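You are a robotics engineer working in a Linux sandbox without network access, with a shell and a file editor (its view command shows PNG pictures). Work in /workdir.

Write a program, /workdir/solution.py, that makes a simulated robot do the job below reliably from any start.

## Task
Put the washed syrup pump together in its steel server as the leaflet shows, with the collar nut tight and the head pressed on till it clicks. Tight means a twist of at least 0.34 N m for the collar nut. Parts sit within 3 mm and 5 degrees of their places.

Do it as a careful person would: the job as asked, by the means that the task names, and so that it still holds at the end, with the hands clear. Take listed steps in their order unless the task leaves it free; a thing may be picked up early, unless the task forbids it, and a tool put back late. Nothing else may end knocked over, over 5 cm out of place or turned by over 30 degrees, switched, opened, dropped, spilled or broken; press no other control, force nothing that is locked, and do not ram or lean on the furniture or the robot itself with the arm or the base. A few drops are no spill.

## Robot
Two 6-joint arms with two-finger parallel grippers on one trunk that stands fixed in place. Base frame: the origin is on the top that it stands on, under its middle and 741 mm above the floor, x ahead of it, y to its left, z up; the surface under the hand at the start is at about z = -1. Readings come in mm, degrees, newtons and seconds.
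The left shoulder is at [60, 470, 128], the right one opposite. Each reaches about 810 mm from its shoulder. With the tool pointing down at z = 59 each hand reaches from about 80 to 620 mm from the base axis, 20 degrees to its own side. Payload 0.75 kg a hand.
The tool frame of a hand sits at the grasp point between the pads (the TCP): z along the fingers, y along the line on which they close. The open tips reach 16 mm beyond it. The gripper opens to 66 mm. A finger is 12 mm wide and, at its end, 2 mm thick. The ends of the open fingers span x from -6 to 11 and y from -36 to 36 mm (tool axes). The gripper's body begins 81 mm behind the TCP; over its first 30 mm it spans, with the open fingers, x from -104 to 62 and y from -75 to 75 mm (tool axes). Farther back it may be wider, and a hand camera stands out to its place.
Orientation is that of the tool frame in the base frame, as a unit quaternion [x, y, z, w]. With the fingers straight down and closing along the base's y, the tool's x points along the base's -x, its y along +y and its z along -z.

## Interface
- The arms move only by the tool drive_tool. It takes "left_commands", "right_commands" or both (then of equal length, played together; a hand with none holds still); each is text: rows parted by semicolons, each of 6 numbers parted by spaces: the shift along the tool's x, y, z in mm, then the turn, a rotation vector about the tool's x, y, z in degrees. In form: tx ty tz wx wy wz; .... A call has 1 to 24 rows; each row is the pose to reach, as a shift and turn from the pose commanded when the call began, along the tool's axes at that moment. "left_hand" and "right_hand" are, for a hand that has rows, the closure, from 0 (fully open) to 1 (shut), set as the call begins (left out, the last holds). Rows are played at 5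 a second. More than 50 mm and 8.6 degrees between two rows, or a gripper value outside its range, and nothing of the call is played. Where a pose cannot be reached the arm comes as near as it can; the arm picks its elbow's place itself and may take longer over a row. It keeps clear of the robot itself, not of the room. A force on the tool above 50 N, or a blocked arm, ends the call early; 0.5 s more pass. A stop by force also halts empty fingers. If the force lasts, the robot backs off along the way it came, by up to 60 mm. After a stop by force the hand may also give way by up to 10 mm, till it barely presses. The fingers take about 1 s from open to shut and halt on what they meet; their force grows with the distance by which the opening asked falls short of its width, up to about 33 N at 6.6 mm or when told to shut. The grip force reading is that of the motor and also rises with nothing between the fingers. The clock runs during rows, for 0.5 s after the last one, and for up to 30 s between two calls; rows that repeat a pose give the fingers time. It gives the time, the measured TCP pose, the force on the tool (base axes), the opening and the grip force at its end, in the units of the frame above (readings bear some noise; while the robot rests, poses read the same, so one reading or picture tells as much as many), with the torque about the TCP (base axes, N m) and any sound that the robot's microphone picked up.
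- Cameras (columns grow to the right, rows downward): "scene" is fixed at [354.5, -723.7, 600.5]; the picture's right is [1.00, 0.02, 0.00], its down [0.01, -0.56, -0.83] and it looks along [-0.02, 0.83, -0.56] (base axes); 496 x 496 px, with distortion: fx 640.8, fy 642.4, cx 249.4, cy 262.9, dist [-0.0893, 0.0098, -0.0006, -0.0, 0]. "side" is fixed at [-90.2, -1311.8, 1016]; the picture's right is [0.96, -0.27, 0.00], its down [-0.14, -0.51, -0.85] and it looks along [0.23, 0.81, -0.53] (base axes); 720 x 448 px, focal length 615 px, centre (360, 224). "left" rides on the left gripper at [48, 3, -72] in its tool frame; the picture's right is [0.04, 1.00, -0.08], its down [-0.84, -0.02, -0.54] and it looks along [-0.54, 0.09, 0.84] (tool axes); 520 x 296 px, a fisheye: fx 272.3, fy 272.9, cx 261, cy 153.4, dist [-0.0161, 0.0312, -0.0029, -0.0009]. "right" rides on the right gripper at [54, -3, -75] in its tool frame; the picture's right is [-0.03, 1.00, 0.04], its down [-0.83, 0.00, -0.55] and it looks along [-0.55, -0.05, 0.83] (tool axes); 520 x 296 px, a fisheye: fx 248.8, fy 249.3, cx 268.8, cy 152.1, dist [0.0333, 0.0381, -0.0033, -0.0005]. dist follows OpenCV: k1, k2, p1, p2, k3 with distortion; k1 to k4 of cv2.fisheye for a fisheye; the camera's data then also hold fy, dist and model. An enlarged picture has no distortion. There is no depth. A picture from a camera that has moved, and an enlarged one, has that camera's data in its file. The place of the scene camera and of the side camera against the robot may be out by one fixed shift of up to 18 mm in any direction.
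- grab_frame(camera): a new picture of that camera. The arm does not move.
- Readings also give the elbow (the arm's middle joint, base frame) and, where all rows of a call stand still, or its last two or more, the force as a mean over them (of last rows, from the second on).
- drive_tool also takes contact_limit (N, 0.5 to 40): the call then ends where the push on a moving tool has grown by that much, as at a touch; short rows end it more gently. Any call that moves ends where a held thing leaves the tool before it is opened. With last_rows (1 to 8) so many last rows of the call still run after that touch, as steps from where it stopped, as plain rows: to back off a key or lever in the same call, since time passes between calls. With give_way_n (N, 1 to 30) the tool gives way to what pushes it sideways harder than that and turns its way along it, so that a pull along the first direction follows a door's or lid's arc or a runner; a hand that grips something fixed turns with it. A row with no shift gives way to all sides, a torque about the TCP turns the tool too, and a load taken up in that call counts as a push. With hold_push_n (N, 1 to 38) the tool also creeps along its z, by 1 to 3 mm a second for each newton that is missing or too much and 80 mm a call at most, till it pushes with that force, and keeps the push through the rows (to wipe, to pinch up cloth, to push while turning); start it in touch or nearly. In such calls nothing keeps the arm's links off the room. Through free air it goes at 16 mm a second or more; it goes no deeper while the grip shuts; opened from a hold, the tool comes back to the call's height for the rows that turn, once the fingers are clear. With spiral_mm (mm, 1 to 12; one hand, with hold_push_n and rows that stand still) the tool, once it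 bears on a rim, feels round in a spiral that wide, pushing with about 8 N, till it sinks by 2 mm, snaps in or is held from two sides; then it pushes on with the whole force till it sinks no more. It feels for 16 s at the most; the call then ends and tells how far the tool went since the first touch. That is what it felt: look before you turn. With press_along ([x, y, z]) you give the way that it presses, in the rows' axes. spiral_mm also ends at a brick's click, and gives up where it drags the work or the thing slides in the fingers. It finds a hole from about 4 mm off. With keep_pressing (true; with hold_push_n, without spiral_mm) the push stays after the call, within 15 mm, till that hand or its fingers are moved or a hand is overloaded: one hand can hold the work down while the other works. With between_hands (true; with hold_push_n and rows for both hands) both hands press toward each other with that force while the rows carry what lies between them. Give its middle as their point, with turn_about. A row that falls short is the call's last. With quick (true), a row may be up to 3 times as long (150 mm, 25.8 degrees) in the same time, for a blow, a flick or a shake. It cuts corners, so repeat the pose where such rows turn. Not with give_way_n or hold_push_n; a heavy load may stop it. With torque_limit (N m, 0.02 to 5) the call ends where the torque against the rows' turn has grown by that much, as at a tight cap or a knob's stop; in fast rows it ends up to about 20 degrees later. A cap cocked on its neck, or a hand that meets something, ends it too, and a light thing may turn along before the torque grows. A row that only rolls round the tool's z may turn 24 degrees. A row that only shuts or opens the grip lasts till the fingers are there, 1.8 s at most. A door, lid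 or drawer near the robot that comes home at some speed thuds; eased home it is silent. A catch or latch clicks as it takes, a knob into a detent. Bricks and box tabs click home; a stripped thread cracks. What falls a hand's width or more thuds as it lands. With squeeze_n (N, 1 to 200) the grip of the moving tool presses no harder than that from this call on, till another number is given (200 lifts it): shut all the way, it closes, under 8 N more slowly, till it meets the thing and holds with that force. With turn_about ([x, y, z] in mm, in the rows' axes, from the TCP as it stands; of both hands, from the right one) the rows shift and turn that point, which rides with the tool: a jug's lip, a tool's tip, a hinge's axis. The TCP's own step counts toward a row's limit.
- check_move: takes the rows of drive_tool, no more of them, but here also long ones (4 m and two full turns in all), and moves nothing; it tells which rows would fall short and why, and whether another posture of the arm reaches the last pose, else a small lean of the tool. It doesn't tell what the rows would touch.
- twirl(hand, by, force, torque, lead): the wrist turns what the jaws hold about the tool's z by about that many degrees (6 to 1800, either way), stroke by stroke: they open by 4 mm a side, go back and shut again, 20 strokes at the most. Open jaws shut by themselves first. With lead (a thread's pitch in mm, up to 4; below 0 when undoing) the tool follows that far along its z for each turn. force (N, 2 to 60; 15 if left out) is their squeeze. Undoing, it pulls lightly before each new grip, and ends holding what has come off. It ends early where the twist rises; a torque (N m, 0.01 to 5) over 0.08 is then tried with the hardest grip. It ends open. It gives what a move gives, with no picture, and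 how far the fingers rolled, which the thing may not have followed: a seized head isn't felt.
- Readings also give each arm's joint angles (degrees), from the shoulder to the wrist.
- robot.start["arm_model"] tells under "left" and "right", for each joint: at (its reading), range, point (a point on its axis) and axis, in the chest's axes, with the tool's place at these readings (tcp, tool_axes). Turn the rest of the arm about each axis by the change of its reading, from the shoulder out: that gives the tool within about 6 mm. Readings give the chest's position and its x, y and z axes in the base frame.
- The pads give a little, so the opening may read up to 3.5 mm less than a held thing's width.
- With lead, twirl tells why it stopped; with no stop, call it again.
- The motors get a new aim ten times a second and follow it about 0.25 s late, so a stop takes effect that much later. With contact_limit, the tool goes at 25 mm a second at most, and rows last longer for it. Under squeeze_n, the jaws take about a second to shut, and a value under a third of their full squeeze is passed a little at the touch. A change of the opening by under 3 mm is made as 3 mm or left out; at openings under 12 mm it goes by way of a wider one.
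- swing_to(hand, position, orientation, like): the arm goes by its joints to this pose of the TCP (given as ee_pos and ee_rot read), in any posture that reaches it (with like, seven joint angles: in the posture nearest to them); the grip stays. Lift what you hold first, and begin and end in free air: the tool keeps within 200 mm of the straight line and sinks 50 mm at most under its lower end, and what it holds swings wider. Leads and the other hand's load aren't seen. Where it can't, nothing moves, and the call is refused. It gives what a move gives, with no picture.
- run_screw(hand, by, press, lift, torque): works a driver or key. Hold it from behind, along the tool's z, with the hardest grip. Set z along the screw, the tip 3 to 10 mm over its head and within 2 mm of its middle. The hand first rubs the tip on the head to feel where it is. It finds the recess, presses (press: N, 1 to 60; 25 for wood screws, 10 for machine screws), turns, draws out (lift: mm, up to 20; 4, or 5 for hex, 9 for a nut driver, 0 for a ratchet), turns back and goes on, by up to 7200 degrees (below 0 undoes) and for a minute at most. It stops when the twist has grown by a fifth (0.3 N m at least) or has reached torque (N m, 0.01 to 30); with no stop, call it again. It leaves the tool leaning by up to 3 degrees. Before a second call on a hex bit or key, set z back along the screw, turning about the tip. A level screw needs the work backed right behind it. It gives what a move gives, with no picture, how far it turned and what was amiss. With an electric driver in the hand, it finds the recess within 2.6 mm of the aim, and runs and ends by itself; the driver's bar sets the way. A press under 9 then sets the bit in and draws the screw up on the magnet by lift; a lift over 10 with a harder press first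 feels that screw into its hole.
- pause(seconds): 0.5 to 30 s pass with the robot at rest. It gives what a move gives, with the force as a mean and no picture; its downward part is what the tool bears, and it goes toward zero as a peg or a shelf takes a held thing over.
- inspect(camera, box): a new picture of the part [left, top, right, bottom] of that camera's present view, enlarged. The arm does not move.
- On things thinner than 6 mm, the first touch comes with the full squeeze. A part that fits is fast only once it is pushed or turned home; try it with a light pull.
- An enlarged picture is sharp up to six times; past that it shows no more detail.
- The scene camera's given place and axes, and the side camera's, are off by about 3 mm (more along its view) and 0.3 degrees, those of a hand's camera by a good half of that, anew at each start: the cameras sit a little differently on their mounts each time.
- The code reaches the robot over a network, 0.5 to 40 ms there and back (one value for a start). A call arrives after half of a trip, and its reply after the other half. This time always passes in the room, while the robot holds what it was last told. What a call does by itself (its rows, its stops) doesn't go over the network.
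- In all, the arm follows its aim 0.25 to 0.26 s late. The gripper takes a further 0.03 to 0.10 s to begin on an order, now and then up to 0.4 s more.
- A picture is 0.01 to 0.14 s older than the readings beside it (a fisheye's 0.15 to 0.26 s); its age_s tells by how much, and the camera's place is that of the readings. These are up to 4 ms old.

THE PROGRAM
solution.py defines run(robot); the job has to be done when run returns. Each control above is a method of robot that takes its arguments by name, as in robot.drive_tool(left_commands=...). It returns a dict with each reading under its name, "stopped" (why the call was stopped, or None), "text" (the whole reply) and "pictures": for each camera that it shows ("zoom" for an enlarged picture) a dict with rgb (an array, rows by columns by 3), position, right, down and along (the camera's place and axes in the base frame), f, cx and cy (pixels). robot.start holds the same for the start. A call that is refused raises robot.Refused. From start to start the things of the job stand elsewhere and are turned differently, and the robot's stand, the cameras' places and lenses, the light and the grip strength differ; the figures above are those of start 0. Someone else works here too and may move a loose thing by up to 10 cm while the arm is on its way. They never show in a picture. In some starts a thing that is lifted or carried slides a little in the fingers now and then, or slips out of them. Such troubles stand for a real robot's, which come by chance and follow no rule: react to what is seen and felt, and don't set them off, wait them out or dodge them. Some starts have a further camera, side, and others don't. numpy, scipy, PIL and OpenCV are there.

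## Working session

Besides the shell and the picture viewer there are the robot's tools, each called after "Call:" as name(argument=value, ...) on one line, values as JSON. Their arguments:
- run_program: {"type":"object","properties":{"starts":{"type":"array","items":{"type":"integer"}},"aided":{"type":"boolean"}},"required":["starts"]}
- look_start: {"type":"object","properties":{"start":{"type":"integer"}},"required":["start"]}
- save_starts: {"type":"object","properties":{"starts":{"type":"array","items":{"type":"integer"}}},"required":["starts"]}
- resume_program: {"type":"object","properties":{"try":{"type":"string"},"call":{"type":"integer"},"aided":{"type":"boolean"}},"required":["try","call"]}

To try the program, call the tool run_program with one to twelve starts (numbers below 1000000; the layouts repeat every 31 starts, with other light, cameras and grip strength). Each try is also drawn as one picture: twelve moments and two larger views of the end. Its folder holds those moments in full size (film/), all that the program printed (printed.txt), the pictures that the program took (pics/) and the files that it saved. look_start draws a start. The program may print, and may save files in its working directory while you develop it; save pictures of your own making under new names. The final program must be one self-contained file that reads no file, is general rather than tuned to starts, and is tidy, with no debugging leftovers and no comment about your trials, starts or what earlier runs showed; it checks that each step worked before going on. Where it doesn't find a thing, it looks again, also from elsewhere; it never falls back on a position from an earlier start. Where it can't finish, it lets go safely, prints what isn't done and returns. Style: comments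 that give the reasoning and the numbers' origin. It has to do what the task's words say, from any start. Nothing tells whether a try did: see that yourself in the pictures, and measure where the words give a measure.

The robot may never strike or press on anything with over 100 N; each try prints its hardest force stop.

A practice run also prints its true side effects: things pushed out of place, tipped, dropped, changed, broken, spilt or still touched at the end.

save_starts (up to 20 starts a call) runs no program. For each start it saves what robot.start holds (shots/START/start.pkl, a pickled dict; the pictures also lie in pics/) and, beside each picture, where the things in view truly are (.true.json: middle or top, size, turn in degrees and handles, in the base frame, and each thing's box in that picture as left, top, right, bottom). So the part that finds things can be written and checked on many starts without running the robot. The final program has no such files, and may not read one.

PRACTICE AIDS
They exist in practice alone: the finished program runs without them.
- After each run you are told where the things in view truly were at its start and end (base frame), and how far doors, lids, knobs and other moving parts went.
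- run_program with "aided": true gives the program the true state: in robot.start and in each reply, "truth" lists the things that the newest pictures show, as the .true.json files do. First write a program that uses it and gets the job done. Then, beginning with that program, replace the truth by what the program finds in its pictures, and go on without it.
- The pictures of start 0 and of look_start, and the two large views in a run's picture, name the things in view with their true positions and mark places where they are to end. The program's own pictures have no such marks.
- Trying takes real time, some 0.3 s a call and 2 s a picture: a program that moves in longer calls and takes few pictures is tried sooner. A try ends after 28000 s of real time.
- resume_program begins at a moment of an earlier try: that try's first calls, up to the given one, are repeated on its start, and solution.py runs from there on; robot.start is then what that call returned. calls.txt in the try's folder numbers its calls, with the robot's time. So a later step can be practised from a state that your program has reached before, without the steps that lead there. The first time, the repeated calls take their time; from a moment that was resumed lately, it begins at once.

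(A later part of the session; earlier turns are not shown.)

```bash
cd /workdir && cp solution.py /tmp/e20_build.py && cp final_v13.py solution.py && cat src/p5_plan.py
```

```text
# ---------------------------------------------------------------------------------------------
# Planning: what is in the way, how to take a part, and how to get there
# ---------------------------------------------------------------------------------------------

def block_points(low, high, spacing=14):
    """Points on the faces of a box."""
    axes = [np.linspace(a, b, int((b - a) / spacing) + 2) for a, b in zip(low, high)]
    grid = np.array(list(itertools.product(*axes)))
    return grid[np.any((grid == low) | (grid == high), axis=1)]


BODY_POINTS = np.vstack([block_points(*block) for block in GRIPPER_BLOCKS])


def finger_points(opening):
    points = []
    for side in (1, -1):
        for low, high in itertools.pairwise(finger_corners(opening, side)):
            cuts = np.linspace(low, high, int((low[0, 2] - high[0, 2]) / 7) + 2)
            points += [*cuts, *(cuts + np.roll(cuts, 1, axis=1)) / 2]
    return np.vstack(points)


def lowest_tip(pose, opening):
    return apply(pose, finger_points(opening))[:, 2].min()


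class Unsurveyed:
    """Until the table has been seen, low things may stand anywhere and leaflets along its far side."""

    @staticmethod
    def distance(points):
        x, _, z = points.T
        return np.minimum(z - 110, np.maximum(440 - x, z - 285))


class Post:
    """An upright cylinder in the way."""

    def __init__(self, x, y, radius, top):
        self.middle, self.radius, self.top = np.array([x, y]), radius, top

    def distance(self, points):
        return np.maximum(norm(points[:, :2] - self.middle, axis=1) - self.radius, points[:, 2] - self.top)


class TurningHand:
    """The room that a gripper takes while it turns the nut on by up to 24 degrees from this pose."""

    def __init__(self, pose):
        points = np.vstack([BODY_POINTS, finger_points(FULL_OPENING)])
        self.tree = KDTree(np.vstack([apply(frame(rot_z(-angle) @ pose[:3, :3], pose[:3, 3]), points)
                                      for angle in (0, 8, 16, 24)]))

    def distance(self, points):
        return self.tree.query(points, distance_upper_bound=70)[0] - 4   # the points lie some mm apart


class Grasp:
    """How a part is taken: across this width, with its axis at this height lying this far
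    beyond the TCP, best at this lean of the tool, and with this squeeze. Lower down it may have a waist."""

    def __init__(self, width, height, depth, lean, force, waist=None):
        self.width, self.height, self.depth, self.lean, self.force = width, height, depth, lean, force
        self.waist = waist or width


GRASPS = {
    "server": Grasp(13.6, 84.0, 6.0, 10, 200),   # by a wall
    "lid": Grasp(43.4, 21.0, 9.0, 10, 200), "cylinder": Grasp(43.0, 95.5, 10.0, 15, 25, waist=35.3),
    "ball": Grasp(12.7, 6.35, 12.0, 0, 15), "spring": Grasp(24.0, 35.0, 8.0, 15, 20),
    "plunger": Grasp(17.8, 91.0, 6.0, 15, 200), "nut": Grasp(54.6, 13.0, 9.0, 0, 200),
    "ring": Grasp(29.2, 7.0, 11.5, 5, 15), "head": Grasp(45.0, 21.5, 10.0, 10, 200, waist=31.3),
}


class Seat:
    """Where a part goes. Its own height `lip` passes the top of the part `mouth`, lined up to
    within `slack`. It is let go with its foot at the height `release` on its parent, or where it
    meets the force, and comes to rest at the height `rest`."""

    def __init__(self, mouth, lip, parent, release, rest, force=10, slack=0.5):
        self.mouth, self.lip, self.parent = mouth, lip, parent
        self.release, self.rest, self.force, self.slack = release, rest, force, slack


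SEATS = {
    "lid": Seat("server", 0, "server", 86.0, 90.7),
    "cylinder": Seat("lid", 0, "lid", -58.5, -62.2),
    "inlet ball": Seat("cylinder", 0, "cylinder", 101.0, 5.7, slack=1.5),
    "spring": Seat("cylinder", 0, "cylinder", 80.0, 12.0, slack=0.9),
    "plunger": Seat("cylinder", 0, "cylinder", 51.0, 54.4),
    "nut": Seat("plunger", 18, "lid", 27.0, 25.5),
    "ring": Seat("plunger", 0, "nut", 27.0, 22.4),
    "outlet ball": Seat("plunger", 0, "plunger", 104.0, 87.6, slack=0.9),
    "head": Seat("plunger", 0, "plunger", 83.0, 88.0, force=12),
}
STICKING = ("plunger", "head")
SQUARED = ("lid", "head")   # these have to lie square to the server


def grasp_of(name):
    return GRASPS[name.split()[-1]]


def pinched(name, held):
    """The point of a held part's axis that lies between the pads."""
    return apply(inverse(held), (PAD_X, 0, grasp_of(name).depth)) * UP


def wrong_way_up(name, held):
    """Whether a part is held by its foot, with its top pointing on along the fingers."""
    return name in UPENDING and tilt_of(held) < 50


class Planner:
    """Checks poses against the reach of the arms and against all that stands on the table."""

    LEANS = (0, 5, 10, 15, 20, 26, 32, 38)
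    LOADS = (10.8, 11.3, 11.8)   # N m: what the shoulder surely lifts, and what it may if nothing else goes
    BACK_OFF = 45.0   # along the fingers: there the camera has the part in full view, and near

    def __init__(self, scene):
        self.scene = scene
        # The camera mast at the origin and the feet of the arms.
        self.fixtures = [Post(0, 0, 50, 1000), *(Post(*SHOULDER[hand][:2], 75, 100) for hand in HANDS)]
        self.clutter, self.most_load = Unsurveyed, self.LOADS[0]
        self.failed = []   # grips that went wrong: (hand, pose)

    def distance(self, points, but=(), brush=0):
        """From each point to the nearest thing, the table and things in the hands aside.

        The relief is only a hull round the things; it counts as thinner by brush.
        """
        gap = np.full(len(points), 60.0)
        low, high = points.min(axis=0) - 60, points.max(axis=0) + 60
        for name, parent in self.scene.parent.items():
            if name not in but and parent not in HANDS:
                pose, shape = self.scene.pose(name), shape_of(name)
                if np.all(pose[:3, 3] > low - 105) and np.all(pose[:3, 3] < high + 105):
                    gap = np.minimum(gap, shape.distance(apply(inverse(pose), points) / self.scene.scale))
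        for post in self.fixtures:
            gap = np.minimum(gap, post.distance(points))
        return np.minimum(gap, self.clutter.distance(points) + brush)

    def room(self, hand, pose, opening, touching=(), load=None, doubt=6):
        """The least gap around gripper, forearm and load; the named parts do not count.

        What is far from the fingertips is known less well and counts as nearer by the doubt.
        With a doubt below zero, the fingers may brush the relief.
        """
        elbow, wrist, _ = arm_points(hand, joints_for(hand, pose))
        near = finger_points(opening) if load is None else np.vstack([finger_points(opening), load])
        body = apply(pose, BODY_POINTS)
        return min(self.distance(apply(pose, near), touching, max(0, -doubt)).min(),
                   self.distance(body, touching).min() - max(doubt, -2), body[:, 2].min() - self.scene.table - 6,
                   self.distance(np.linspace(wrist, elbow, 8)).min() - 32 - doubt)

    def strain(self, hand, poses, holding=None):
        """How awkward the poses are for the arm: 0 is easy, and beyond its range infinite."""
        q = np.array([self.scene.joints_at(hand, pose) for pose in poses])
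        spare = np.minimum(q - JOINT_LOW, JOINT_HIGH - q).min()
        load = max(shoulder_load(joints, weight_of(holding)) for joints in q)
        if spare < 0 or load > self.most_load:
            return np.inf
        return max(0, 1 - spare / 15) ** 2 + (abs(q[:, 3]).max() / 70) ** 2 + max(0, load - 9.3) ** 2

    def tool_at(self, name, place, axes):
        """The tool's pose when it holds the part upright with its foot at the place. Its tips stay off the table."""
        grasp = grasp_of(name)
        pose = frame(axes, place + grasp.height * self.scene.scale * UP - axes @ (PAD_X, 0, grasp.depth))
        tips = np.vstack([finger_corners(self.opening_for(name), side)[0] for side in (1, -1)])
        return shifted(pose, max(0, self.scene.table + 1.5 - apply(pose, tips)[:, 2].min()) * UP)

    def tool_on(self, name, axes, at=0):
        """The tool's pose for taking a part where it is, this far (in the part's axes) from the usual point."""
        up = grasp_of(name).height * UP
        return self.tool_at(name, self.scene.points(name, at + up) - self.scene.scale * up, axes)

    def hold_on(self, name, axes, at):
        """The part's pose in the tool's frame once it is taken so."""
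        return inverse(self.tool_on(name, axes, at)) @ self.scene.pose(name)

    def opening_for(self, name):
        return min(FULL_OPENING, grasp_of(name).width + 18)

    def pick_cost(self, hand, name, pose, doubt=6):
        """How hard it is to come to this pose with open fingers, and to lift a part from there."""
        back = shifted(pose, -self.BACK_OFF * pose[:3, 2])
        poses = [pose, nudged(pose, step_between(pose, back) / 2), back, shifted(pose, 40 * UP)]
        if not in_range(self.scene.joints_at(hand, pose)):
            return np.inf
        room = np.inf
        for pose in poses:
            room = min(room, self.room(hand, pose, self.opening_for(name), self.scene.stack(name), doubt=doubt))
            if room < 2:
                return np.inf
        return self.strain(hand, poses, name) + 6 / (room - 1)

    def entry_place(self, name, above=0.0):
        """Where a part's foot is when it is about to enter."""
        seat = SEATS[name]
        return self.scene.points(seat.mouth, shape_of(seat.mouth).height * UP) + (above - seat.lip) * UP

    def release_place(self, name):
        return self.scene.points(SEATS[name].parent, SEATS[name].release * UP)

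    def head_place(self):
        """Where the head's foot is in the finished pump, with the plunger upright."""
        rise = sum(SEATS[name].rest for name in ("cylinder", "plunger", "head"))
        return self.scene.pose("lid")[:3, 3] + self.scene.scale * rise * UP

    def place_cost(self, hand, name, yaw, lean):
        places = self.entry_place(name, 14 + SEATS[name].lip), self.release_place(name)
        poses = [self.tool_at(name, place, pointing_down(yaw, lean)) for place in places]
        cost = self.strain(hand, poses, name) if -15 < lean < 46 else np.inf   # or a push would tip it in the grip
        if cost < np.inf:
            room = min(self.room(hand, pose, self.opening_for(name), PARTS) for pose in poses)
            cost += np.inf if room < 5 else 6 / (room - 1)
        return cost

    def yaws(self, hand, place, step=15):
        return heading(place - SHOULDER[hand]) + np.arange(-120, 121, step)

    def approaches(self, hand, name, step, leans):
        """The tool axes and points that suit a part's shape, each with a cost for not being the best."""
        pose, grasp = self.scene.pose(name), grasp_of(name)
        if not 60 < tilt_of(pose) < 120:
            at = (pose[2, 2] < 0) * (6 - grasp.height) * UP   # upended, it is taken by its foot
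            for yaw, lean in itertools.product(self.yaws(hand, pose[:3, 3], step), leans):
                spout = abs(wrap(heading(pose[:, 0]) - yaw, 180)) * (name == "head")   # it stays between the fingers
                if spout < 52:
                    yield pointing_down(yaw, lean), at, ((lean - grasp.lean) / 22) ** 2 + 3 * (spout > 32)
            return
        # Toppled, it is the easier to stand up the nearer its top it is held, and the more the tool leans
        # that way. The tool may also roll round it, as long as the upper fingertip gets past its axis.
        most = np.degrees(np.arcsin(2 * (TOPPLED[name][1] - 8) / self.opening_for(name)))
        over_spout, rolls = (27 * np.sign(pose[2, 1]), [0]) if name == "head" else (0, np.linspace(-most, most, 5))
        for flip, lean, roll, down in itertools.product((0, 180), range(-30, 41, 10), rolls,
                                                        np.arange(0, max(1, grasp.height - 15), 24)):
            level = pointing_down(heading(pose[:, 2]) + flip, lean if flip else -lean)
            cost = ((90 - lean) / 60) ** 2 + (roll / 25) ** 2 + down / 40
            yield turn((over_spout + roll) * pose[:3, 2]) @ level, -down * UP, cost

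    def grips(self, name, tight=True):
        """All ways to take a part where it is: (cost, hand, axes, point), the best first.

        In a tight corner the search gets finer and gives up the safety margins step by step.
        """
        ways = []
        for step, leans, doubt in ((15, self.LEANS, 6), (4, range(-10, 45, 2), -2), (8, self.LEANS, -10)):
            for hand in HANDS:
                for axes, at, cost in self.approaches(hand, name, step, leans):
                    pose = self.tool_on(name, axes, at)
                    cost += (self.pick_cost(hand, name, pose, doubt)
                             + (wrap(yaw_of(pose) - heading(pose[:3, 3] - SHOULDER[hand])) / 150) ** 2
                             + sum(2 for who, was in self.failed if who == hand
                                   and norm((pose - was)[:3, 3]) < 15 and abs(wrap(yaw_of(pose) - yaw_of(was))) < 20))
                    if cost < np.inf:
                        ways.append((cost, hand, axes, at))
            if ways or not tight:
                break
        return sorted(ways, key=lambda way: way[0])

    def grip_cost(self, name):
        """How hard it is to take a part with all margins kept; 10 if that cannot be done."""
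        ways = self.grips(name, tight=False) if name in self.scene.parent else []
        return min([10] + [way[0] for way in ways])

    def blocker(self, name):
        """Another loose part without which this one could be taken, or None."""
        before = self.scene.snapshot()
        for other in PARTS[1:]:
            if other != name and self.scene.parent.get(other) == "table":
                self.scene.forget(other)
                freed = self.grip_cost(name) < 10
                self.scene.revert(before)
                if freed:
                    return other
        return None

    def rehearse(self, names, shift):
        """How hard each of these parts will be to take at its turn, with the server shifted so."""
        scene, before, costs = self.scene, self.scene.snapshot(), {}
        scene.nominal["server"] = shifted(scene.nominal["server"], shift)
        for name, seat in SEATS.items():
            if name in names:
                costs[name] = self.grip_cost(name)
            scene.put(name, seat.parent, frame(position=seat.rest * UP), [0] * 6)
        scene.revert(before)
        return costs

    def handles(self, hand, shift):
        """By what the server can be dragged: the part, its point, the tool's yaw, and a cost.

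        Of the open server the leading wall is best, since it then trails straight behind. The closed one
        is held by the pump's neck, with one finger ahead of the other so that it cannot tip.
        """
        pose = self.scene.pose("server")
        neck = next((name for name in ("nut", "cylinder", "lid") if name in self.scene.pinned), None)
< truncated lines 303-314 >
...r name, at, yaw, cost in self.handles(hand, shift):
                axes = pointing_down(yaw, lean)
                cost += sum(self.pick_cost(hand, "server", shifted(self.tool_on(name, axes, at), way))
                            for way in (0, shift))
                ways.append((cost + (lean / 25) ** 2, name, hand, axes, at))
        return min(ways, key=lambda way: way[0])

    def server_shift(self):
        """How to shift the server if it shuts a part in, or None."""
        scene, stack, pose = self.scene, self.scene.stack("server"), self.scene.pose("server")
        near = [name for name in scene.parent if name not in stack and norm((scene.pose(name) - pose)[:3, 3]) < 260]
        now = self.rehearse(near, 0)
        shut_in = [name for name in now if now[name] == 10 and self.rehearse([name], 1000 * UP)[name] < 10]
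        if not shut_in:
            return None
        skin = np.vstack([scene.points("server", SHAPES["server"].skin) + z * UP for z in (5, 20)])
        least, shifts = min(12, self.distance(skin, stack).min() - 1), [(sum(now.values()), None)]
        for shift in np.vstack([circle(radius, 0, 12) for radius in (25, 45, 70, 95)]) @ pose[:3, :3].T:
            if all(self.distance(skin + share * shift, stack).min() > least for share in np.linspace(0.1, 1, 10)):
                # From 520 mm on, the nearer hand has to lean to reach the pump.
                far = max(0, min(norm((pose[:3, 3] + shift - SHOULDER[hand])[:2]) for hand in HANDS) - 520)
                cost = self.drag_grip(shift)[0] / 4 + (far / 50) ** 2 + norm(shift) / 150
                if cost < 10 and min(self.rehearse(shut_in, shift).values()) < 10:
                    shifts.append((cost + sum(self.rehearse(near, shift).values()), shift))
        return min(shifts, key=lambda pair: pair[0])[1]

    def place_yaw(self, hand, name, lean, twist):
        """The best yaw of the tool at the seat, with its cost. Twist is the part's yaw less the tool's."""
        server = self.scene.pose("server")
        outward = heading(server[:3, 3] - SHOULDER[hand])
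        if name in SQUARED:
            yaws = outward + wrap(heading(server[:, 0]) - twist - outward + np.arange(0, 360, 90))
        else:
            yaws = self.yaws(hand, server[:3, 3])
        return min((self.place_cost(hand, name, yaw, lean) + ((yaw - outward) / 100) ** 2, yaw) for yaw in yaws)

    def direct(self, name):
        """The best way for one hand to take a part and seat it, or None."""
        best, known = (np.inf, None), {}
        for cost, hand, *way in self.grips(name):
            if cost > best[0]:
                break
            hold = tuple(np.rint(lean_and_twist(self.hold_on(name, *way))) * (1, name in SQUARED))
            if (hand, hold) not in known:
                known[hand, hold] = self.place_yaw(hand, name, *hold)[0]
            best = min(best, (cost + known[hand, hold], (hand, *way)), key=lambda pair: pair[0])
        return best[1]

    def free_spots(self, name):
        """Places on the table with room for a part, those handiest for both arms first. With each
        come the points round it where something stands."""
        grid, shape = table_grid((40, -520), (660, 520), 4, self.scene.table), shape_of(name)
        gaps = np.min([self.distance(grid.reshape(-1, 3) + height * UP, (name,)) for height in (5, 20)], axis=0)
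        free = gaps.reshape(grid.shape[:2]) > 3
        room = 4 * cv2.distanceTransform(np.uint8(free), cv2.DIST_L2, 5)
        spots, spare = grid[::4, ::4].reshape(-1, 3), room[::4, ::4].ravel() - shape.girth
        farthest = np.max([norm((spots - SHOULDER[hand])[:, :2], axis=1) for hand in HANDS], axis=0)
        cost = np.maximum(farthest, 520) / 40 + 40 / np.maximum(spare, 1) + np.maximum(200 - spots[:, 0], 0) / 60
        usable = (spare > 7) & (spots[:, 0] > 125)
        for spot in spots[usable][np.argsort(cost[usable])]:
            yield spot, grid[~free][norm(grid[~free] - spot, axis=1) < max(shape.radius, shape.height / 2) + 20]

    def stand_for(self, hand, name, held, may_lie=True):
        """Where on the table to put a part that is held so, to be seated from there; or None.

        A toppled part that this grip cannot stand up is laid where a better grip can be had.
        """
        scene, (lean, twist) = self.scene, lean_and_twist(held)
        spout = wrap(twist + 180 * (lean < 0)) * (name == "head")
        rolled = frame(rot_z(np.sign(spout) * SPOUT_ROLL - spout))

        def rated(spot, around, yaw, lying):
            rest = toppled(name, scene.scale, np.sign(lean)) @ rolled if lying else np.eye(4)
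            stand = frame(rot_z(yaw), (*spot[:2], 0)) @ rest
            pose = shifted(holder(held, stand), scene.table * UP)
            gap = shape_of(name).distance(apply(inverse(pose @ held), around + 10 * UP)).min(initial=20)
            if gap < 7:
                return np.inf, stand
            outward = heading(spot - SHOULDER[hand])
            askew = wrap(heading(-stand[:, 2]) - outward) / 50 if lying else (yaw - outward) / 150
            return self.pick_cost(hand, name, pose) + 10 / gap + askew ** 2, stand

        before, awkward = scene.snapshot(), []
        try:
            for lying in (False, True) if may_lie and name in TOPPLED and abs(lean) > 45 else (False,):
                for spot, around in itertools.islice(self.free_spots(name), 70):
                    least, stand = min((rated(spot, around, yaw, lying) for yaw in self.yaws(hand, spot)),
                                       key=lambda pair: pair[0])
                    scene.put(name, "table", holder(held, stand) @ held, [0] * 6)
                    if least < np.inf and len(awkward) < 10 and (lying or self.direct(name)):
                        if (cost := self.grip_cost(name)) < 2.5:
                            return stand
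                        if not lying:
                            awkward.append((least + cost, stand))
                if awkward:
                    return min(awkward, key=lambda pair: pair[0])[1]
        finally:
            scene.revert(before)
        return None

    def relay(self, name):
        """The best way to take a part that has to go by a free spot or from hand to hand, or None."""
        tried = set()
        for may_lie, (_, hand, *way) in itertools.product((False, True), self.grips(name)):
            held = self.hold_on(name, *way)
            kind = may_lie, hand, round(lean_and_twist(held)[0])
            if wrong_way_up(name, held) or kind not in tried and self.stand_for(hand, name, held, may_lie) is not None:
                return hand, *way
            tried.add(kind)
        return None

    def handover(self, giver, taker, name):
        """Where one hand holds out an upended part, high over all things, and the other's axes against the part's."""
        def cost(hand, pose):
            return self.strain(hand, [pose, pose @ frame(position=-75 * UP)])

        held, across, ways = self.scene.relative(name), heading(SHOULDER[taker] - SHOULDER[giver]), []
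        middle = apply(held, grasp_of(name).height * UP)
        between_fingers = heading(held[1]) * (name != "head")   # the giver's fingers, or the spout
        grips = [pointing_down(between_fingers + yaw, lean) for yaw in (-20, 0, 20, 160, 180, 200) for lean in (0, 15)]
        for x, swing, lean, roll in itertools.product((280, 380), (-20, 0, 20), range(60, 121, 15), range(-90, 91, 45)):
            offer = frame(pointing_down(across + swing, lean) @ rot_z(roll), (x, 0, 370))
            for grip in grips if cost(giver, offer) < np.inf else []:
                axes = held[:3, :3] @ grip
                pose = offer @ frame(axes, middle - axes @ (PAD_X, 0, grasp_of(name).depth))
                ways.append((cost(giver, offer) + cost(taker, pose), offer, grip))
        least, *way = min(ways, key=lambda way: way[0])
        if least == np.inf:
            raise NoWay(f"the hands cannot pass the {name} on")
        return way

    def way_for(self, name):
        """The hand, tool axes and point with which to take a part."""
        for load in self.LOADS:
            self.most_load = load
            if way := self.direct(name) or self.relay(name):
                return way
        raise GiveUp(f"no hand can bring the {name} to the server")

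    def viewpoint(self, hand, point, overhead):
        """A pose from which the hand's camera sees a point, aslant or from straight above; or None."""
        poses = []
        distances, leans = ((120, 150), (-12, -20)) if overhead else ((170, 200), (0, 12, 30))
        for distance, lean, swing in itertools.product(distances, leans, range(-165, 166, 15)):
            axes = pointing_down(heading(point - SHOULDER[hand]) + swing, lean)
            eye = frame(axes) @ self.scene.mount[hand]
            pose = frame(axes, point + distance * (UP if overhead else -eye[:3, 2]) - eye[:3, 3])
            cost = self.strain(hand, [pose]) + abs(swing) / 150 + distance / 100 + 5 * (lean > 20)
            if cost < np.inf and self.room(hand, pose, FULL_OPENING) > 12:
                poses.append((cost, pose))
        return min(poses, key=lambda pair: pair[0], default=(0, None))[1]

    def stroke(self, hand):
        """How the hand best swings round the nut: a cost, then the lean, the middle yaw and the swing either way.

        Some reach is kept in hand: the server slides as it is twisted, and a stretched arm presses unevenly.
        """
        place, strokes = self.scene.pose("nut")[:3, 3], [(np.inf, 0, 0, 0)]
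        slide = 6 * unit(place - SHOULDER[hand])
        for lean in self.LEANS:
            def free(yaw):
                pose = self.tool_on("nut", pointing_down(yaw, lean))
                return (self.strain(hand, [pose, shifted(pose, slide)]) < 1.5
                        and self.room(hand, pose, FULL_OPENING, PARTS) > 8)

            elbow = self.scene.joints_at(hand, self.tool_on("nut", pointing_down(heading(slide), lean)))[2]
            for is_free, yaws in itertools.groupby(self.yaws(hand, place), free):
                yaws = list(yaws)
                half = min(90, (yaws[-1] - yaws[0]) / 2)
                if is_free and len(yaws) > 2:
                    strokes.append((lean + 600 / half + 0.8 * max(0, 50 - elbow), lean, np.mean(yaws), half))
        return min(strokes)

    @contextlib.contextmanager
    def minding(self, obstacle):
        self.fixtures.append(obstacle)
        try:
            yield
        finally:
            self.fixtures.pop()

    def steadying(self, hand):
        """Poses by which the fingertips come from afar to bear on a corner of the lid, or None.

        The hand leans far back there, so that the other one has room at the nut.
        """
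        ways, stack = [], self.scene.stack("server")
        corners = self.scene.points("lid", circle(65, 10, 8)[1::2])
        for corner, lean, swing in itertools.product(corners, range(40, 71, 5), range(-36, 37, 12)):
            outward = corner - SHOULDER[hand]
            axes = pointing_down(heading(outward) + swing, lean)
            over = frame(axes, corner - axes @ FINGER_OUTLINE[2, 0] + 12 * UP)
            afar = frame(pointing_down(heading(outward) + swing, 35), over[:3, 3] - 140 * axes[:, 2] - 30 * UP)
            way = [afar, *between(afar, over, 30, 7), shifted(over, -12 * UP)]
            cost = self.strain(hand, way[-1:]) + norm(outward) / 100
            if cost < np.inf and (room := min(self.room(hand, pose, 0, stack) for pose in way)) > 6:
                ways.append((cost + self.strain(hand, way) + 40 / room, way))
        cost, way = min(ways, key=lambda pair: pair[0], default=(np.inf, None))
        return way if cost < np.inf else None

    def load_points(self, hand):
        name = self.scene.held_by(hand)
        return None if name is None else apply(self.scene.relative(name), self.scene.scale * shape_of(name).skin)

    def within_reach(self, hand, pose):
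        """The pose, drawn in or pushed out as far as the arm's reach demands, and tilted as its wrist does."""
        outward = unit((pose[:3, 3] - SHOULDER[hand]) * (1, 1, 0))
        postures = (self.scene.joints_at(hand, shifted(pose, shift * outward))
                    for shift in sorted(range(-240, 241, 10), key=abs))
        spare = (0, 0, 6)   # at its limit the elbow is only 4 mm from full stretch
        q = next((q for q in postures if in_range(q[:3] - spare)), self.scene.joints_at(hand, pose))
        return self.scene.tool(hand, np.clip(q, JOINT_LOW, JOINT_HIGH))

    def carry_cost(self, hand, pose):
        room = self.room(hand, pose, self.scene.opening[hand], load=self.load_points(hand))
        return min(self.strain(hand, [pose], self.scene.held_by(hand)), 10) + 30 / max(room, 1)

    def route(self, hand, goal):
        """Poses up, round the shoulder and down to the goal, no higher than needed."""
        start, load = self.scene.tool(hand), self.load_points(hand)
        opening = self.scene.opening[hand]
        wanted = min(22, *(self.room(hand, pose, opening, load=load) - 2 for pose in (start, goal)))
        high_rooms = [self.room(hand, shifted(pose, 250 * UP), opening, load=load) - 2 for pose in (start, goal)]

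        def spare_across(pose):
            """The arm trails its rows and cuts corners, so this leg needs more room, unless it ends by a tall thing."""
            needs = [room + 0.3 * norm((pose - end)[:2, 3]) for room, end in zip(high_rooms, (start, goal))]
            return self.room(hand, pose, opening, load=load) - min(22, *needs)

        best = (-np.inf, None)
        for height in np.arange(min(start[2, 3], goal[2, 3]), 430, 25):
            tops = [self.within_reach(hand, shifted(pose, max(0, height - pose[2, 3]) * UP)) for pose in (start, goal)]
            across = [self.within_reach(hand, pose) for pose in arc(hand, *tops)]
            legs = [between(start, tops[0], 30, 7), across, between(tops[1], goal, 30, 7)]
            upright = min(self.room(hand, pose, opening, load=load) for pose in legs[0] + legs[2])
            lowest = min(apply(pose, finger_points(opening) if load is None else load)[:, 2].min() for pose in across)
            spare = min(upright - wanted, *map(spare_across, across), lowest - self.scene.table - 35)
            best = max(best, (spare, legs), key=lambda pair: pair[0])
            if spare >= 0:
                break
        if best[0] < -14:
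            raise NoWay(f"no clear way for the {hand} hand")
        return best[1]


def arc(hand, start, end):
    """Poses between two others as the joints turn evenly, at most about 38 mm and 7 degrees apart."""
    def poses(count):
        return [forward(hand, q) for q in np.linspace(joints_for(hand, start), joints_for(hand, end), count + 1)]

    steps = np.array([step_between(*pair) for pair in itertools.pairwise(poses(6))])
    return poses(int(6 * max(norm(steps[:, :3], axis=1).max() / 38, norm(steps[:, 3:], axis=1).max() / 7)) + 1)[1:]
```

```bash
cd /workdir && cat src/p7_job.py
```

```text
# ---------------------------------------------------------------------------------------------
# The job
# ---------------------------------------------------------------------------------------------

class Job:
    """Finds, takes and seats the parts one by one, and checks each before the next."""

    # Tool places (x, y, yaw, lean) of the left hand whose views cover its half of the table twice.
    LOOKOUTS = ((220, 380, -10, -6), (340, 400, -90, -15), (400, 250, -60, 20), (330, 150, -90, 8), (200, 200, 0, -6))
    ATTEMPTS = 8
    TIGHT = 0.34      # N m, as the task asks
    NUT_HOME = 19.2   # the tight nut's height on the lid
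    PITCH = 2.0       # of its thread

    def __init__(self, robot):
        self.scene = Scene(robot.start)
        self.arms = {hand: Arm(robot, self.scene, hand) for hand in HANDS}
        self.plan, self.eyes = Planner(self.scene), Eyes(robot, self.scene)
        self.arm = self.arms["left"]   # the one at work; the other is parked
        self.fastened = set()          # the nut once it is tight, the head once it has clicked

    # ----- moving -----

    def travel(self, arm, goal):
        legs = self.plan.route(arm.hand, goal)
        for leg in legs:
            if leg is legs[-1] or norm(step_between(arm.pose, leg[-1])) > 3:
                arm.follow([self.scene.joints_at(arm.hand, pose) for pose in leg], rest=3 if leg is legs[-1] else 1)

    def park(self, arm):
        side = np.sign(SHOULDER[arm.hand][1])
        pose = frame(pointing_down(side * 25, 10), SHOULDER[arm.hand] + (220, side * 100, 170))
        if norm(step_between(arm.pose, pose)) > 20:
            self.travel(arm, pose)

    @property
    def idle_arm(self):
        return next(arm for arm in self.arms.values() if arm is not self.arm)

    def use(self, hand):
        self.park(self.idle_arm if self.arm.hand == hand else self.arm)
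        self.arm = self.arms[hand]
        return self.arm

    def carried(self):
        """The part that a hand holds, or None. That hand is put to work, since the other may have been searching."""
        self.use(next(filter(self.scene.held_by, HANDS), self.arm.hand))
        return self.scene.held_by(self.arm.hand)

    def rise(self, arm, top, more=25):
        """Lift the fingertips straight up past a height, and then as much more as the reach allows."""
        clear = top + 6 - lowest_tip(arm.pose, arm.opening)
        if clear > 0:
            arm.glide(shifted(arm.pose, clear * UP), step=12)
        arm.glide(self.plan.within_reach(arm.hand, shifted(arm.pose, more * UP)), step=20)

    # ----- finding -----

    def views(self, height=335):
        """Views of the whole table: the scene camera's, and those of the empty hands."""
        yield self.eyes.view("scene")
        for hand in HANDS:
            if not self.scene.held_by(hand):
                side = np.sign(SHOULDER[hand][1])
                self.use(hand).grip(FULL_OPENING)
                for x, y, yaw, lean in self.LOOKOUTS:
                    lookout = frame(pointing_down(side * yaw, lean), (x, side * y, height))
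                    if self.plan.room(hand, lookout, FULL_OPENING) > 0:
                        with contextlib.suppress(NoWay):
                            self.travel(self.use(hand), self.plan.within_reach(hand, lookout))
                            yield self.eyes.view(hand)

    def survey(self):
        """Map the parts and all else on the table."""
        for hand in HANDS:
            self.park(self.use(hand))
        missing, views = [name for name in PARTS if name not in self.scene.parent], []
        for view in self.views():
            self.eyes.search(view, missing)
            views.append(view)
        self.plan.clutter = Relief(self.scene, views)
        if "server" in missing:
            self.need("server")

    def wider_views(self):
        """Views for finding a part again: from where the hand is, from above that, from everywhere, from close by."""
        arm, self.eyes.doubtful, visited = self.arm, [], []
        yield self.eyes.view(arm.hand)
        yield self.eyes.view("scene")
        self.rise(self.use(arm.hand), self.scene.table, max(0, 270 - arm.pose[2, 3]))
        if not self.scene.held_by(arm.hand):
            arm.grip(FULL_OPENING)
        yield self.eyes.view(arm.hand)
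        self.park(arm)
        yield from self.views()
        for _, place in sorted(self.eyes.doubtful, key=lambda pair: -pair[0]):
            if all(norm(place - other) > 40 for other in visited):
                visited.append(place)
                self.look_from(place)
                yield self.eyes.view(self.arm.hand)
        yield from self.views(height=250)

    def bears_out(self, name):
        """Keep a part on the map if it shows from close by. From afar, a drawing on the leaflet can pass for it."""
        with contextlib.suppress(NoWay):
            if self.look_from(self.eyes.skin(name).mean(axis=0)):
                if name in UPENDING:
                    self.eyes.which_way_up(self.arm.hand, name)
                if self.eyes.look(self.arm.hand, name)[name]:
                    return True
        self.scene.forget(name)
        return False

    def find(self, name):
        """Search the table for a part. Tells whether it was found."""
        if name != "server":   # the seats hang on the server, so it stays on the map till it is found anew
            self.scene.forget(name)
        for view in self.wider_views():
            if self.eyes.spot(view, name, self.plan.clutter) and (name == "server" or self.bears_out(name)):
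                self.plan.clutter.clear(self.scene)
                return True
        return False

    def need(self, name):
        if not self.find(name):
            raise GiveUp(f"the {name} cannot be found")

    def behold(self, arm, name):
        if not self.eyes.look(arm.hand, name)[name]:
            raise Lost(name)

    def check_server(self, fits):
        if not self.eyes.server_stays(fits):
            raise Lost("server")

    def look_from(self, point, overhead=False):
        """Bring a camera to where it sees a point, best that of the hand at work. Tells whether one got there."""
        for hand in sorted(HANDS, key=lambda hand: hand != self.arm.hand):
            pose = self.plan.viewpoint(hand, point, overhead)
            if pose is not None and not self.scene.held_by(hand):
                self.use(hand).grip(FULL_OPENING)
                self.travel(self.arm, pose)
                return True
        return False

    def pump_top(self):
        return self.eyes.skin(*self.scene.stack("server"))[:, 2].max()

    def overview(self):
        """Go to where the whole server shows, and fit it with all that is in it."""
        stack, top = self.scene.stack("server"), self.pump_top() - self.scene.table
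        self.look_from(self.scene.points("server", (top + SHAPES["server"].height) / 2 * UP))
        self.check_server(self.eyes.look(self.arm.hand, *(name for name in stack if name in PLAIN_PARTS)))

    # ----- taking -----

    def holds(self, arm, name):
        """The soft pads make the opening read up to 3.5 mm less than the part's width."""
        grasp, scale = grasp_of(name), self.scene.scale
        return grasp.waist * scale - 4.5 < arm.opening < grasp.width * scale + 2

    def entered(self, name):
        """Whether a part is some millimetres into its seat."""
        offset = self.scene.pose(name)[:3, 3] - self.plan.entry_place(name)
        return offset[2] < -3 and norm(offset[:2]) < 8 and (name != "lid" or tilt_of(self.scene.pose(name)) < 2.5)

    def close_on(self, name, arm, axes, at):
        """Go to a part and shut the fingers on it."""
        scene, plan, grasp = self.scene, self.plan, grasp_of(name)
        planned, pad, before = scene.pose(name)[:3, 3], (PAD_X, 0, grasp.depth), scene.snapshot()

        def goal(back=0.0):
            pose = plan.tool_on(name, axes, at)
            return shifted(pose, -back * pose[:3, 2])

        def check():
            if name == "spring":   # a far picture may have mixed up its coils
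                scene.loosen(name, [2, 2, 0, 0, 0, 2])
            if not self.eyes.look(arm.hand, name)[name] or norm(scene.pose(name)[:3, 3] - planned) > 12:
                scene.revert(before)   # or its move would count as an error of the arm
                raise Lost(name)

        arm.grip(plan.opening_for(name))
        above = goal(plan.BACK_OFF + 30)
        self.travel(arm, plan.within_reach(arm.hand, shifted(above, max(0, 135 - above[2, 3]) * UP)))
        view = self.eyes.view(arm.hand)
        self.eyes.search(view, [])
        if view.picture.holds(scene.middle_in(view.picture, name)[0], 25):
            check()
        # Someone may move it while the hand comes, so the last look is from just above it.
        for back in (plan.BACK_OFF, 23):
            arm.glide(goal(back), step=25)
            check()
        arm.glide(goal(10), step=10)
        arm.settle(goal(5), pad, np.array([1.5, 1.5, 2, 2, 2, 3]), tries=3)
        arm.settle(goal(), pad, np.array([1.0, 1.0, 1.0, 2, 2, 3]), tries=5)
        arm.grip(0, grasp.force)
        if not self.holds(arm, name):
            raise Trouble(f"the fingers missed the {name}")

    def note_hold(self, name, arm):
        pose = self.scene.pose(name)
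        held = inverse(arm.pose) @ pose
        held[1, 3] -= apply(held, pinched(name, held))[1]   # the fingers centre it
        droop = 9 * norm(pose[:2, 2])   # a part that is held level may swing down between the pads
        self.scene.put(name, arm.hand, held, [1.2, 0.3, 1.2, 1.2, 2.5 + droop, 1.5], pinched(name, held))

    def take(self, name, hand, *way):
        arm, planned = self.use(hand), self.plan.tool_on(name, *way)
        try:
            self.close_on(name, arm, *way)
        except Trouble:
            self.plan.failed.append((hand, planned))
            raise
        self.note_hold(name, arm)
        if not self.entered(name):
            arm.glide(shifted(arm.pose, 30 * UP), step=12)
        self.behold(arm, name)

    def lean_and_twist(self, name):
        return lean_and_twist(self.scene.relative(name))

    def check_grip(self, arm, name):
        self.eyes.doubt_grip(name)
        self.behold(arm, name)

    def set_down(self, name, arm):
        """Put the held part on a free spot, for the other hand or for another grip."""
        scene, stand = self.scene, self.plan.stand_for(arm.hand, name, self.scene.relative(name))
        if stand is None:
            raise Trouble(f"no place to put the {name} down")

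        def goal(height):
            return shifted(holder(scene.relative(name), stand), (scene.table + height) * UP)

        self.travel(arm, goal(25))
        self.eyes.search(self.eyes.view(arm.hand), [])
        self.check_grip(arm, name)
        arm.glide(goal(6), step=10)
        arm.settle(goal(4), scene.relative(name)[:3, 3], np.array([3, 3, 2, 1, 1, 4.0]))
        arm.press(goal(-4), 7)
        arm.relax()
        level = holder(scene.relative(name), stand) @ scene.relative(name)
        pose = nudged(level, step_between(level, scene.pose(name)) * (1, 1, 0, 0, 0, 1))
        arm.grip(self.plan.opening_for(name))
        scene.put(name, "table", pose, [2, 2, 0, 0, 0, 3])
        self.rise(arm, self.eyes.skin(name)[:, 2].max())
        self.behold(arm, name)

    def turn_over(self, name):
        """Pass an upended part from hand to hand, which brings it the right way up."""
        giver, taker = self.arm, self.idle_arm
        offer, axes = self.plan.handover(giver.hand, taker.hand, name)
        self.travel(giver, offer)
        self.check_grip(giver, name)
        self.scene.doubt_arm(giver.hand, 6)   # the arms' errors were learnt with the hands pointing down
        try:
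            self.close_on(name, taker, self.scene.pose(name)[:3, :3] @ axes, 0)
            self.note_hold(name, taker)
        finally:
            empty = taker if self.scene.held_by(giver.hand) else giver
            empty.grip(FULL_OPENING)
            empty.glide(empty.pose @ frame(position=-75 * UP), step=12)
            self.carried()
        self.check_grip(taker, name)

    def choose_ball(self):
        """The balls are alike. The one that is harder to get at waits till the table is clearer,
        but not where the server would come close if it turned along with the nut."""
        def rank(name):
            cost = self.plan.grip_cost(name)
            return cost - 10 * (cost < 10 and norm((self.scene.pose(name) - self.scene.pose("server"))[:3, 3]) < 130)

        if self.scene.parent.get("inlet ball", "table") == "table" and rank("outlet ball") < rank("inlet ball") - 0.5:
            self.scene.swap("inlet ball", "outlet ball")

    def drag_server(self):
        """If the server shuts a part in, drag it aside. The hand sinks a little, so as not to lift the lid."""
        scene, shift = self.scene, self.plan.server_shift()
        if shift is None:
            return
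        _, name, hand, *way = self.plan.drag_grip(shift)
        arm = self.use(hand)
        self.close_on(name, arm, *way)
        start = arm.pose
        arm.glide(shifted(start, shift - UP), step=4, free=False)
        arm.press(shifted(arm.pose, -10 * UP), 5)
        arm.relax()
        scene.nominal["server"] = shifted(scene.nominal["server"], (arm.pose - start)[:3, 3] * (1, 1, 0))
        scene.shaken(4)
        arm.grip(self.plan.opening_for(name))
        self.rise(arm, self.pump_top())
        self.overview()

    def make_room(self, name):
        """Free a part that is hemmed in, by putting its neighbour elsewhere or shifting the server."""
        if not self.bears_out(name):
            raise Lost(name)
        blocker = self.plan.blocker(name)
        way = blocker and self.plan.relay(blocker)
        if way:
            self.take(blocker, *way)
            self.set_down(blocker, self.arm)
        else:
            self.drag_server()

    def fetch(self, name):
        """Get a part into a hand that can seat it."""
        if self.carried() not in (None, name):
            self.set_down(self.carried(), self.arm)
        if name in ("lid", "inlet ball") and self.scene.parent.get(name) not in HANDS:
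            self.choose_ball()
        if self.scene.stack("server") == ["server"] and not self.carried():
            self.drag_server()
        for _ in range(4):
            if name not in self.scene.parent:
                self.need(name)
            if self.scene.parent[name] == "table" and self.plan.grip_cost(name) == 10:
                self.make_room(name)
            if self.scene.parent[name] not in HANDS:
                self.take(name, *self.plan.way_for(name))
            if wrong_way_up(name, self.scene.relative(name)):
                self.turn_over(name)
            if self.entered(name) or self.plan.place_yaw(self.arm.hand, name, *self.lean_and_twist(name))[0] < np.inf:
                return
            self.set_down(name, self.arm)
        raise Trouble(f"no grip on the {name} suits its seat")
< truncated lines 330-467 >
...ame in FAINT_PARTS:
            self.look_from(self.plan.entry_place(name), overhead=True)
            self.scene.loosen(name, [1, 1, 0, 0, 0, 0])
            fits = self.eyes.look(self.arm.hand, name, SEATS[name].mouth)
            self.check_server(fits)
            return bool(fits[name])
        self.eyes.see_all(self.eyes.view(self.arm.hand).picture)
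        sure = name != "nut" and self.eyes.look(self.arm.hand, name)[name].sure   # the nut may have turned the server
        if name in STICKING and not sure:
            self.scene.loosen(name, [0, 0, 15, 0, 0, 0])
        if name == "head" or not sure:   # the spout is judged against the server's sides, so they have to show
            self.overview()
        return sure or bool(self.eyes.look(self.arm.hand, name)[name])

    def check_seat(self, name):
        scene, seat, expected, hand = self.scene, SEATS[name], self.scene.relative(name), self.arm.hand
        if not self.measure(name) and not self.find(name):
            # It was let go in its seat, so glare or a dark bore may hide it.
            print(f"The {name} shows neither in its seat nor on the table; it is taken to be in.")
            scene.put(name, seat.parent, expected, [1, 1, 1, 0, 0, 0])
        if name in STICKING and scene.parent[name] == seat.parent and self.stands_proud(name):
            self.press_on_top(name, self.use(hand))
            self.measure(name)
        if name in scene.PLAY and self.seated(name):
            scene.pin(name, self.NUT_HOME if name == "nut" else seat.rest)

    def stands_proud(self, name):
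        """Whether a part in the server is not all the way down. One that is shows within 1.5 mm."""
        if name == "head":
            return name not in self.fastened or self.scene.pose(name)[2, 3] > self.plan.head_place()[2] + 2.3
        return self.scene.relative(name)[2, 3] > SEATS[name].rest + 2.3

    def seated(self, name):
        """Whether a part sits in its place. The head shows the plunger's play most, so it decides on that."""
        scene = self.scene
        if scene.parent.get(name) != SEATS[name].parent or name == "nut" and name not in self.fastened:
            return False
        if name in FAINT_PARTS:
            return True
        pose = scene.pose(name)
        if name == "head":
            askew = wrap(heading(pose[:, 0]) - heading(scene.pose("server")[:, 0]), 90)
            true = norm((pose[:3, 3] - self.plan.head_place())[:2]) < 2 and np.hypot(tilt_of(pose), askew) < 3
        else:
            true = norm(scene.relative(name)[:2, 3]) < 3 and tilt_of(pose) < (2.5 if name == "lid" else 5)
        return true and not self.stands_proud(name) and scene.relative(name)[2, 3] > SEATS[name].rest - 12

    # ----- the nut -----

    def hand_nut_over(self):
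        """Leave the nut to the other hand if that can turn it with much less lean."""
        cost = self.plan.stroke(self.arm.hand)[0]
        better = [hand for hand in HANDS if self.plan.stroke(hand)[0] < cost - 15]
        ways = better and [way for _, hand, *way in self.plan.grips("nut", tight=False) if hand in better]
        if ways:
            self.rise(self.arm, self.pump_top())
            self.close_on("nut", self.use(better[0]), *ways[0])

    def swing(self, arm, by, step, sink=(0, 0)):
        """Joint readings that turn the tool about the neck's axis, while it sinks from and to."""
        axis, start = frame(position=self.scene.points("lid", 30 * UP)), arm.pose
        turns = np.linspace((0, sink[0]), (by, sink[1]), int(abs(by) / step) + 2)[1:]
        return [self.scene.joints_at(arm.hand, axis @ frame(rot_z(angle), -depth * UP) @ inverse(axis) @ start)
                for angle, depth in turns]

    def swing_open(self, arm, stroke, angle):
        """Let the nut go and swing to this angle from the stroke's middle. That way is clear only at its lean."""
        lean, middle, half = stroke
        arm.relax()
        arm.grip(FULL_OPENING)
        if abs(arm.lean - lean) > 4:
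            yaw = middle + np.clip(wrap(arm.yaw - middle), -half, half)
            arm.glide(self.plan.tool_on("nut", pointing_down(yaw, lean)))
        arm.follow(self.swing(arm, np.clip(angle, -half, half) - wrap(arm.yaw - middle), 8))

    def regrip_nut(self, arm, stroke, angle):
        lean, middle, _ = stroke
        self.swing_open(arm, stroke, angle)
        self.scene.shaken()
        self.scene.loosen("nut", [0.1, 0.1, 1, 0.2, 0.2, 0])
        self.check_server(self.eyes.look(arm.hand, "nut", margin=40))
        arm.settle(self.plan.tool_on("nut", pointing_down(middle + angle, lean)),
                   (PAD_X, 0, GRASPS["nut"].depth), np.array([0.8, 0.8, 1.5, 1, 1, 5]))
        arm.grip(0)

    def nut_nearly_home(self):
        return self.scene.relative("nut")[2, 3] < self.NUT_HOME + 2.8

    def run_down(self, arm, by, easy):
        """Turn the nut on by one stroke. Tells whether the twist rose over those read while it ran easily.

        On a slippery table the server turns along at little more than 0.1 N m, so near the
        thread's end the hand bears down a little and feels more often.
        """
        dip, rows = (3, 3) if self.nut_nearly_home() else (0, 8)
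        path = self.swing(arm, -by, 4, (dip, dip + 0.3 + self.PITCH * by / 360))
        for first in range(0, len(path), rows):
            stopped = arm.follow(path[first:first + rows], free=False, rest=2, torque_limit=0.3)
            if stopped or arm.twist > np.median(easy) + 0.09:
                self.scene.loosen("server", [1, 1, 0, 0, 0, 10])
                return True
            easy.append(arm.twist)
        return False

    def approach_lid(self, arm):
        """Go to where the way to the lid's corner begins, and tell that way. A look may show the server turned."""
        for _ in range(2):
            if way := self.plan.steadying(arm.hand):
                arm.grip(0)
                self.travel(arm, way[0])
                self.eyes.see_all(self.eyes.view(arm.hand).picture, ["server"])
        return way

    @contextlib.contextmanager
    def steadied(self):
        """While this lasts, the idle hand holds the lid down if it can, so that the server does not turn along."""
        arm, way = self.idle_arm, None
        with self.plan.minding(TurningHand(self.arm.pose)):
            try:
                with contextlib.suppress(NoWay):
                    way = self.approach_lid(arm)
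                if way:
                    arm.glide(way[-3], step=25)
                    self.eyes.see_all(self.eyes.view(arm.hand).picture)
                    arm.glide(way[-2], step=12)
                    arm.glide(shifted(way[-1], 3 * UP), step=6, free=False)
                    arm.press(shifted(way[-1], -6 * UP), 13)
                yield
            finally:
                if way:
                    arm.relax()
                    arm.glide(shifted(arm.pose, 15 * UP), step=8, free=False)
                    arm.glide(way[0], step=20)
                self.park(arm)

    def twisting_angle(self, stroke):
        """From where in the stroke to twist the nut home, so that the idle hand has room."""
        lean, middle, half = stroke
        for angle in np.clip((20, -10, 50), 20 - half, half):
            with self.plan.minding(TurningHand(self.plan.tool_on("nut", pointing_down(middle + angle, lean)))):
                if self.plan.steadying(self.idle_arm.hand):
                    break
        return angle

    def twist_home(self, arm, wanted):
        """Wind up the soft wrist step by step, up to that twist. Tells the mean of the last three readings.

        Pressing down keeps the server from turning along, so the push grows from step to step.
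        """
        top, twists = arm.pose[2, 3], [0, 0, 0]
        arm.press(shifted(arm.pose, -4 * UP), 10)
        axis = arm.command @ inverse(arm.pose) @ frame(position=self.scene.points("lid", 30 * UP))
        while len(twists) < 28 and np.mean(twists[-3:]) < wanted:
            if top - arm.pose[2, 3] > 7 or len(twists) > 9 and max(twists) < 0.18:
                break   # the pads have slid down, or the nut still runs freely
            push, by = np.clip(3 * len(twists), 13, 29), -1.5 * (twists[-1] < wanted + 0.02)
            sink = np.clip((push - arm.push) / 4, -1, 2.5)
            arm.play([axis @ frame(rot_z(by), -sink * UP) @ inverse(axis) @ arm.command] * 3)
            twists.append(arm.twist)
        arm.relax()
        self.scene.loosen("server", [1, 1, 0, 0, 0, len(twists) / 1.5])
        return np.mean(twists[-3:])

    def tighten(self, arm):
        """Run the nut down its thread of about three turns, and twist it tight.

        The reading holds the wrist's friction too, about 0.1 N m, and 0.08 more is kept as a margin.
        Where the server turns along before that, the margin comes down step by step.
        """
        came, easy, wanted, turned, twist = arm.pose, [0.1], self.TIGHT + 0.18, 0, 0
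        while "nut" not in self.fastened and turned < 7 * 360:
            stroke = _, middle, half = self.plan.stroke(arm.hand)[1:]
            if not half:
                raise NoWay("no room to turn the nut")
            turned += 2 * half
            if twist < 0.25:
                self.regrip_nut(arm, stroke, half)
                if not self.run_down(arm, 2 * half, easy):
                    continue
            self.regrip_nut(arm, stroke, self.twisting_angle(stroke))
            twist = 0
            if self.nut_nearly_home():   # the joints' friction can end a stroke too
                with self.steadied():
                    twist = self.twist_home(arm, wanted)
                    if twist >= wanted:
                        self.fastened.add("nut")
                        print(f"The nut is tight: the twist reads {twist:.2f} N m.")
                wanted = max(wanted - 0.02 * (twist > 0.25), self.TIGHT + np.median(easy) + 0.03)
        self.swing_open(arm, stroke, wrap(yaw_of(came) - middle))
        arm.glide(frame(came[:3, :3], arm.pose[:3, 3] + 5 * UP))

    # ----- the head -----

    def clicked(self, arm):
        if any("snap" in sound or "click" in sound for sound in arm.heard):
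            self.fastened.add("head")
        return "head" in self.fastened

    def press_head(self, arm):
        """Push the held head on till it clicks, then centre it, since the plunger has play."""
        goal = self.aim("head", self.plan.head_place() - 5 * UP, arm.yaw)
        if not self.clicked(arm):
            arm.press(goal, 33, lambda: self.clicked(arm))
            arm.relax()
        self.check_grip(arm, "head")
        self.eyes.see_all(self.eyes.view(arm.hand).picture)
        if self.clicked(arm):
            place = np.r_[self.plan.head_place()[:2], self.scene.pose("head")[2, 3] - 0.5]
            arm.glide(self.aim("head", place, arm.yaw), free=False)

    def press_on_top(self, name, arm):
        """Where the pads slide before a part is home, press it with the fingertips.

        They stand 13 mm apart, so that they bear on the hollow plunger's rim.
        """
        scene, outward = self.scene, heading(self.scene.pose(name)[:3, 3] - SHOULDER[arm.hand])

        def touch(lean, above):
            axes = pointing_down(outward, lean)
            return frame(axes, scene.points(name, (shape_of(name).height + above) * UP) - axes @ (PAD_X, 0, TIP_Z))

        lean = min(self.plan.LEANS, key=lambda lean: self.plan.strain(arm.hand, [touch(lean, 25)]) + lean / 20)
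        arm.grip(13)
        self.travel(arm, touch(lean, 25))
        self.behold(arm, name)
        arm.glide(touch(lean, 6), step=10)
        arm.settle(touch(lean, 4), (PAD_X, 0, TIP_Z), np.array([1, 1, 2, 3, 3, 5.0]))
        way, awaited = scene.relative(name)[2, 3] - SEATS[name].rest, name == "head" and not self.clicked(arm)
        arm.press(touch(lean, -way - 8), 36, lambda: awaited and self.clicked(arm))
        arm.relax()
        if name == "head":
            self.clicked(arm)
        scene.put(name, SEATS[name].parent, shifted(scene.relative(name), -way * UP), [0.5, 0.5, 3, 1.2, 1.2, 2])
        scene.shaken()
        self.rise(arm, touch(lean, 0)[2, 3])
        arm.grip(FULL_OPENING)

    # ----- the whole -----

    def recover(self, trouble):
        """Get the hand clear after a trouble, and bring the map up to date."""
        scene, arm = self.scene, self.arm
        arm.relax()
        arm.play([arm.command] * 4)   # time for the fingers to shut, if the part has left them
        name = scene.held_by(arm.hand)
        if name and self.entered(name) and (name in STICKING or not self.holds(arm, name)):
            self.left_in_seat(name)   # a pull on what sticks would lift the pump out
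        elif name and not self.holds(arm, name):
            scene.forget(name)
        if not scene.held_by(arm.hand):
            arm.grip(min(FULL_OPENING, arm.opening + 18 * (not isinstance(trouble, Bump))))
        self.rise(arm, scene.table, 50)
        lost = trouble.name if isinstance(trouble, Lost) else "server" if isinstance(trouble, Bump) else None
        if lost in scene.stack("server")[1:]:
            self.need("server")
            self.check_seat(lost)
        elif lost and scene.parent.get(lost) not in HANDS:
            self.need(lost)

    def install(self, name):
        if not self.seated(name):
            self.fetch(name)
            self.seat(name, self.arm)
        self.check_seat(name)
        if not self.seated(name):
            raise Trouble(f"the {name} does not sit right")

    def persist(self, step, *arguments):
        """Do a step, and after a trouble again from where things stand then."""
        trouble = None
        for _ in range(self.ATTEMPTS):
            try:
                if trouble:
                    print(f"Trying again: {trouble}.")
                    self.recover(trouble)
                return step(*arguments)
            except Trouble as new:
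                trouble = new
        raise GiveUp(trouble)

    def leave(self):
        """Stand what is still in the hand on the table, unless it is in its seat, and park."""
        self.arm.relax()
        name, arm = self.carried(), self.arm
        if name and not self.entered(name):
            self.set_down(name, arm)
        else:
            self.scene.forget(name)
            arm.grip(min(FULL_OPENING, arm.opening + 18))
            self.rise(arm, self.scene.table, 60)
        self.park(arm)


def run(robot):
    job, todo = Job(robot), list(PARTS[1:])
    try:
        job.persist(job.survey)
        while todo:
            job.persist(job.install, todo[0])
            todo.pop(0)
        print("The head has clicked on, and the pump is together.")
    except Exception as trouble:   # whatever ends the job, the hand still has to let go
        print(f"Not done: {', '.join(todo)} ({trouble}).")
    try:
        job.leave()
    except (Trouble, robot.Refused) as trouble:
        print(f"The hand is not parked ({trouble}).")
```

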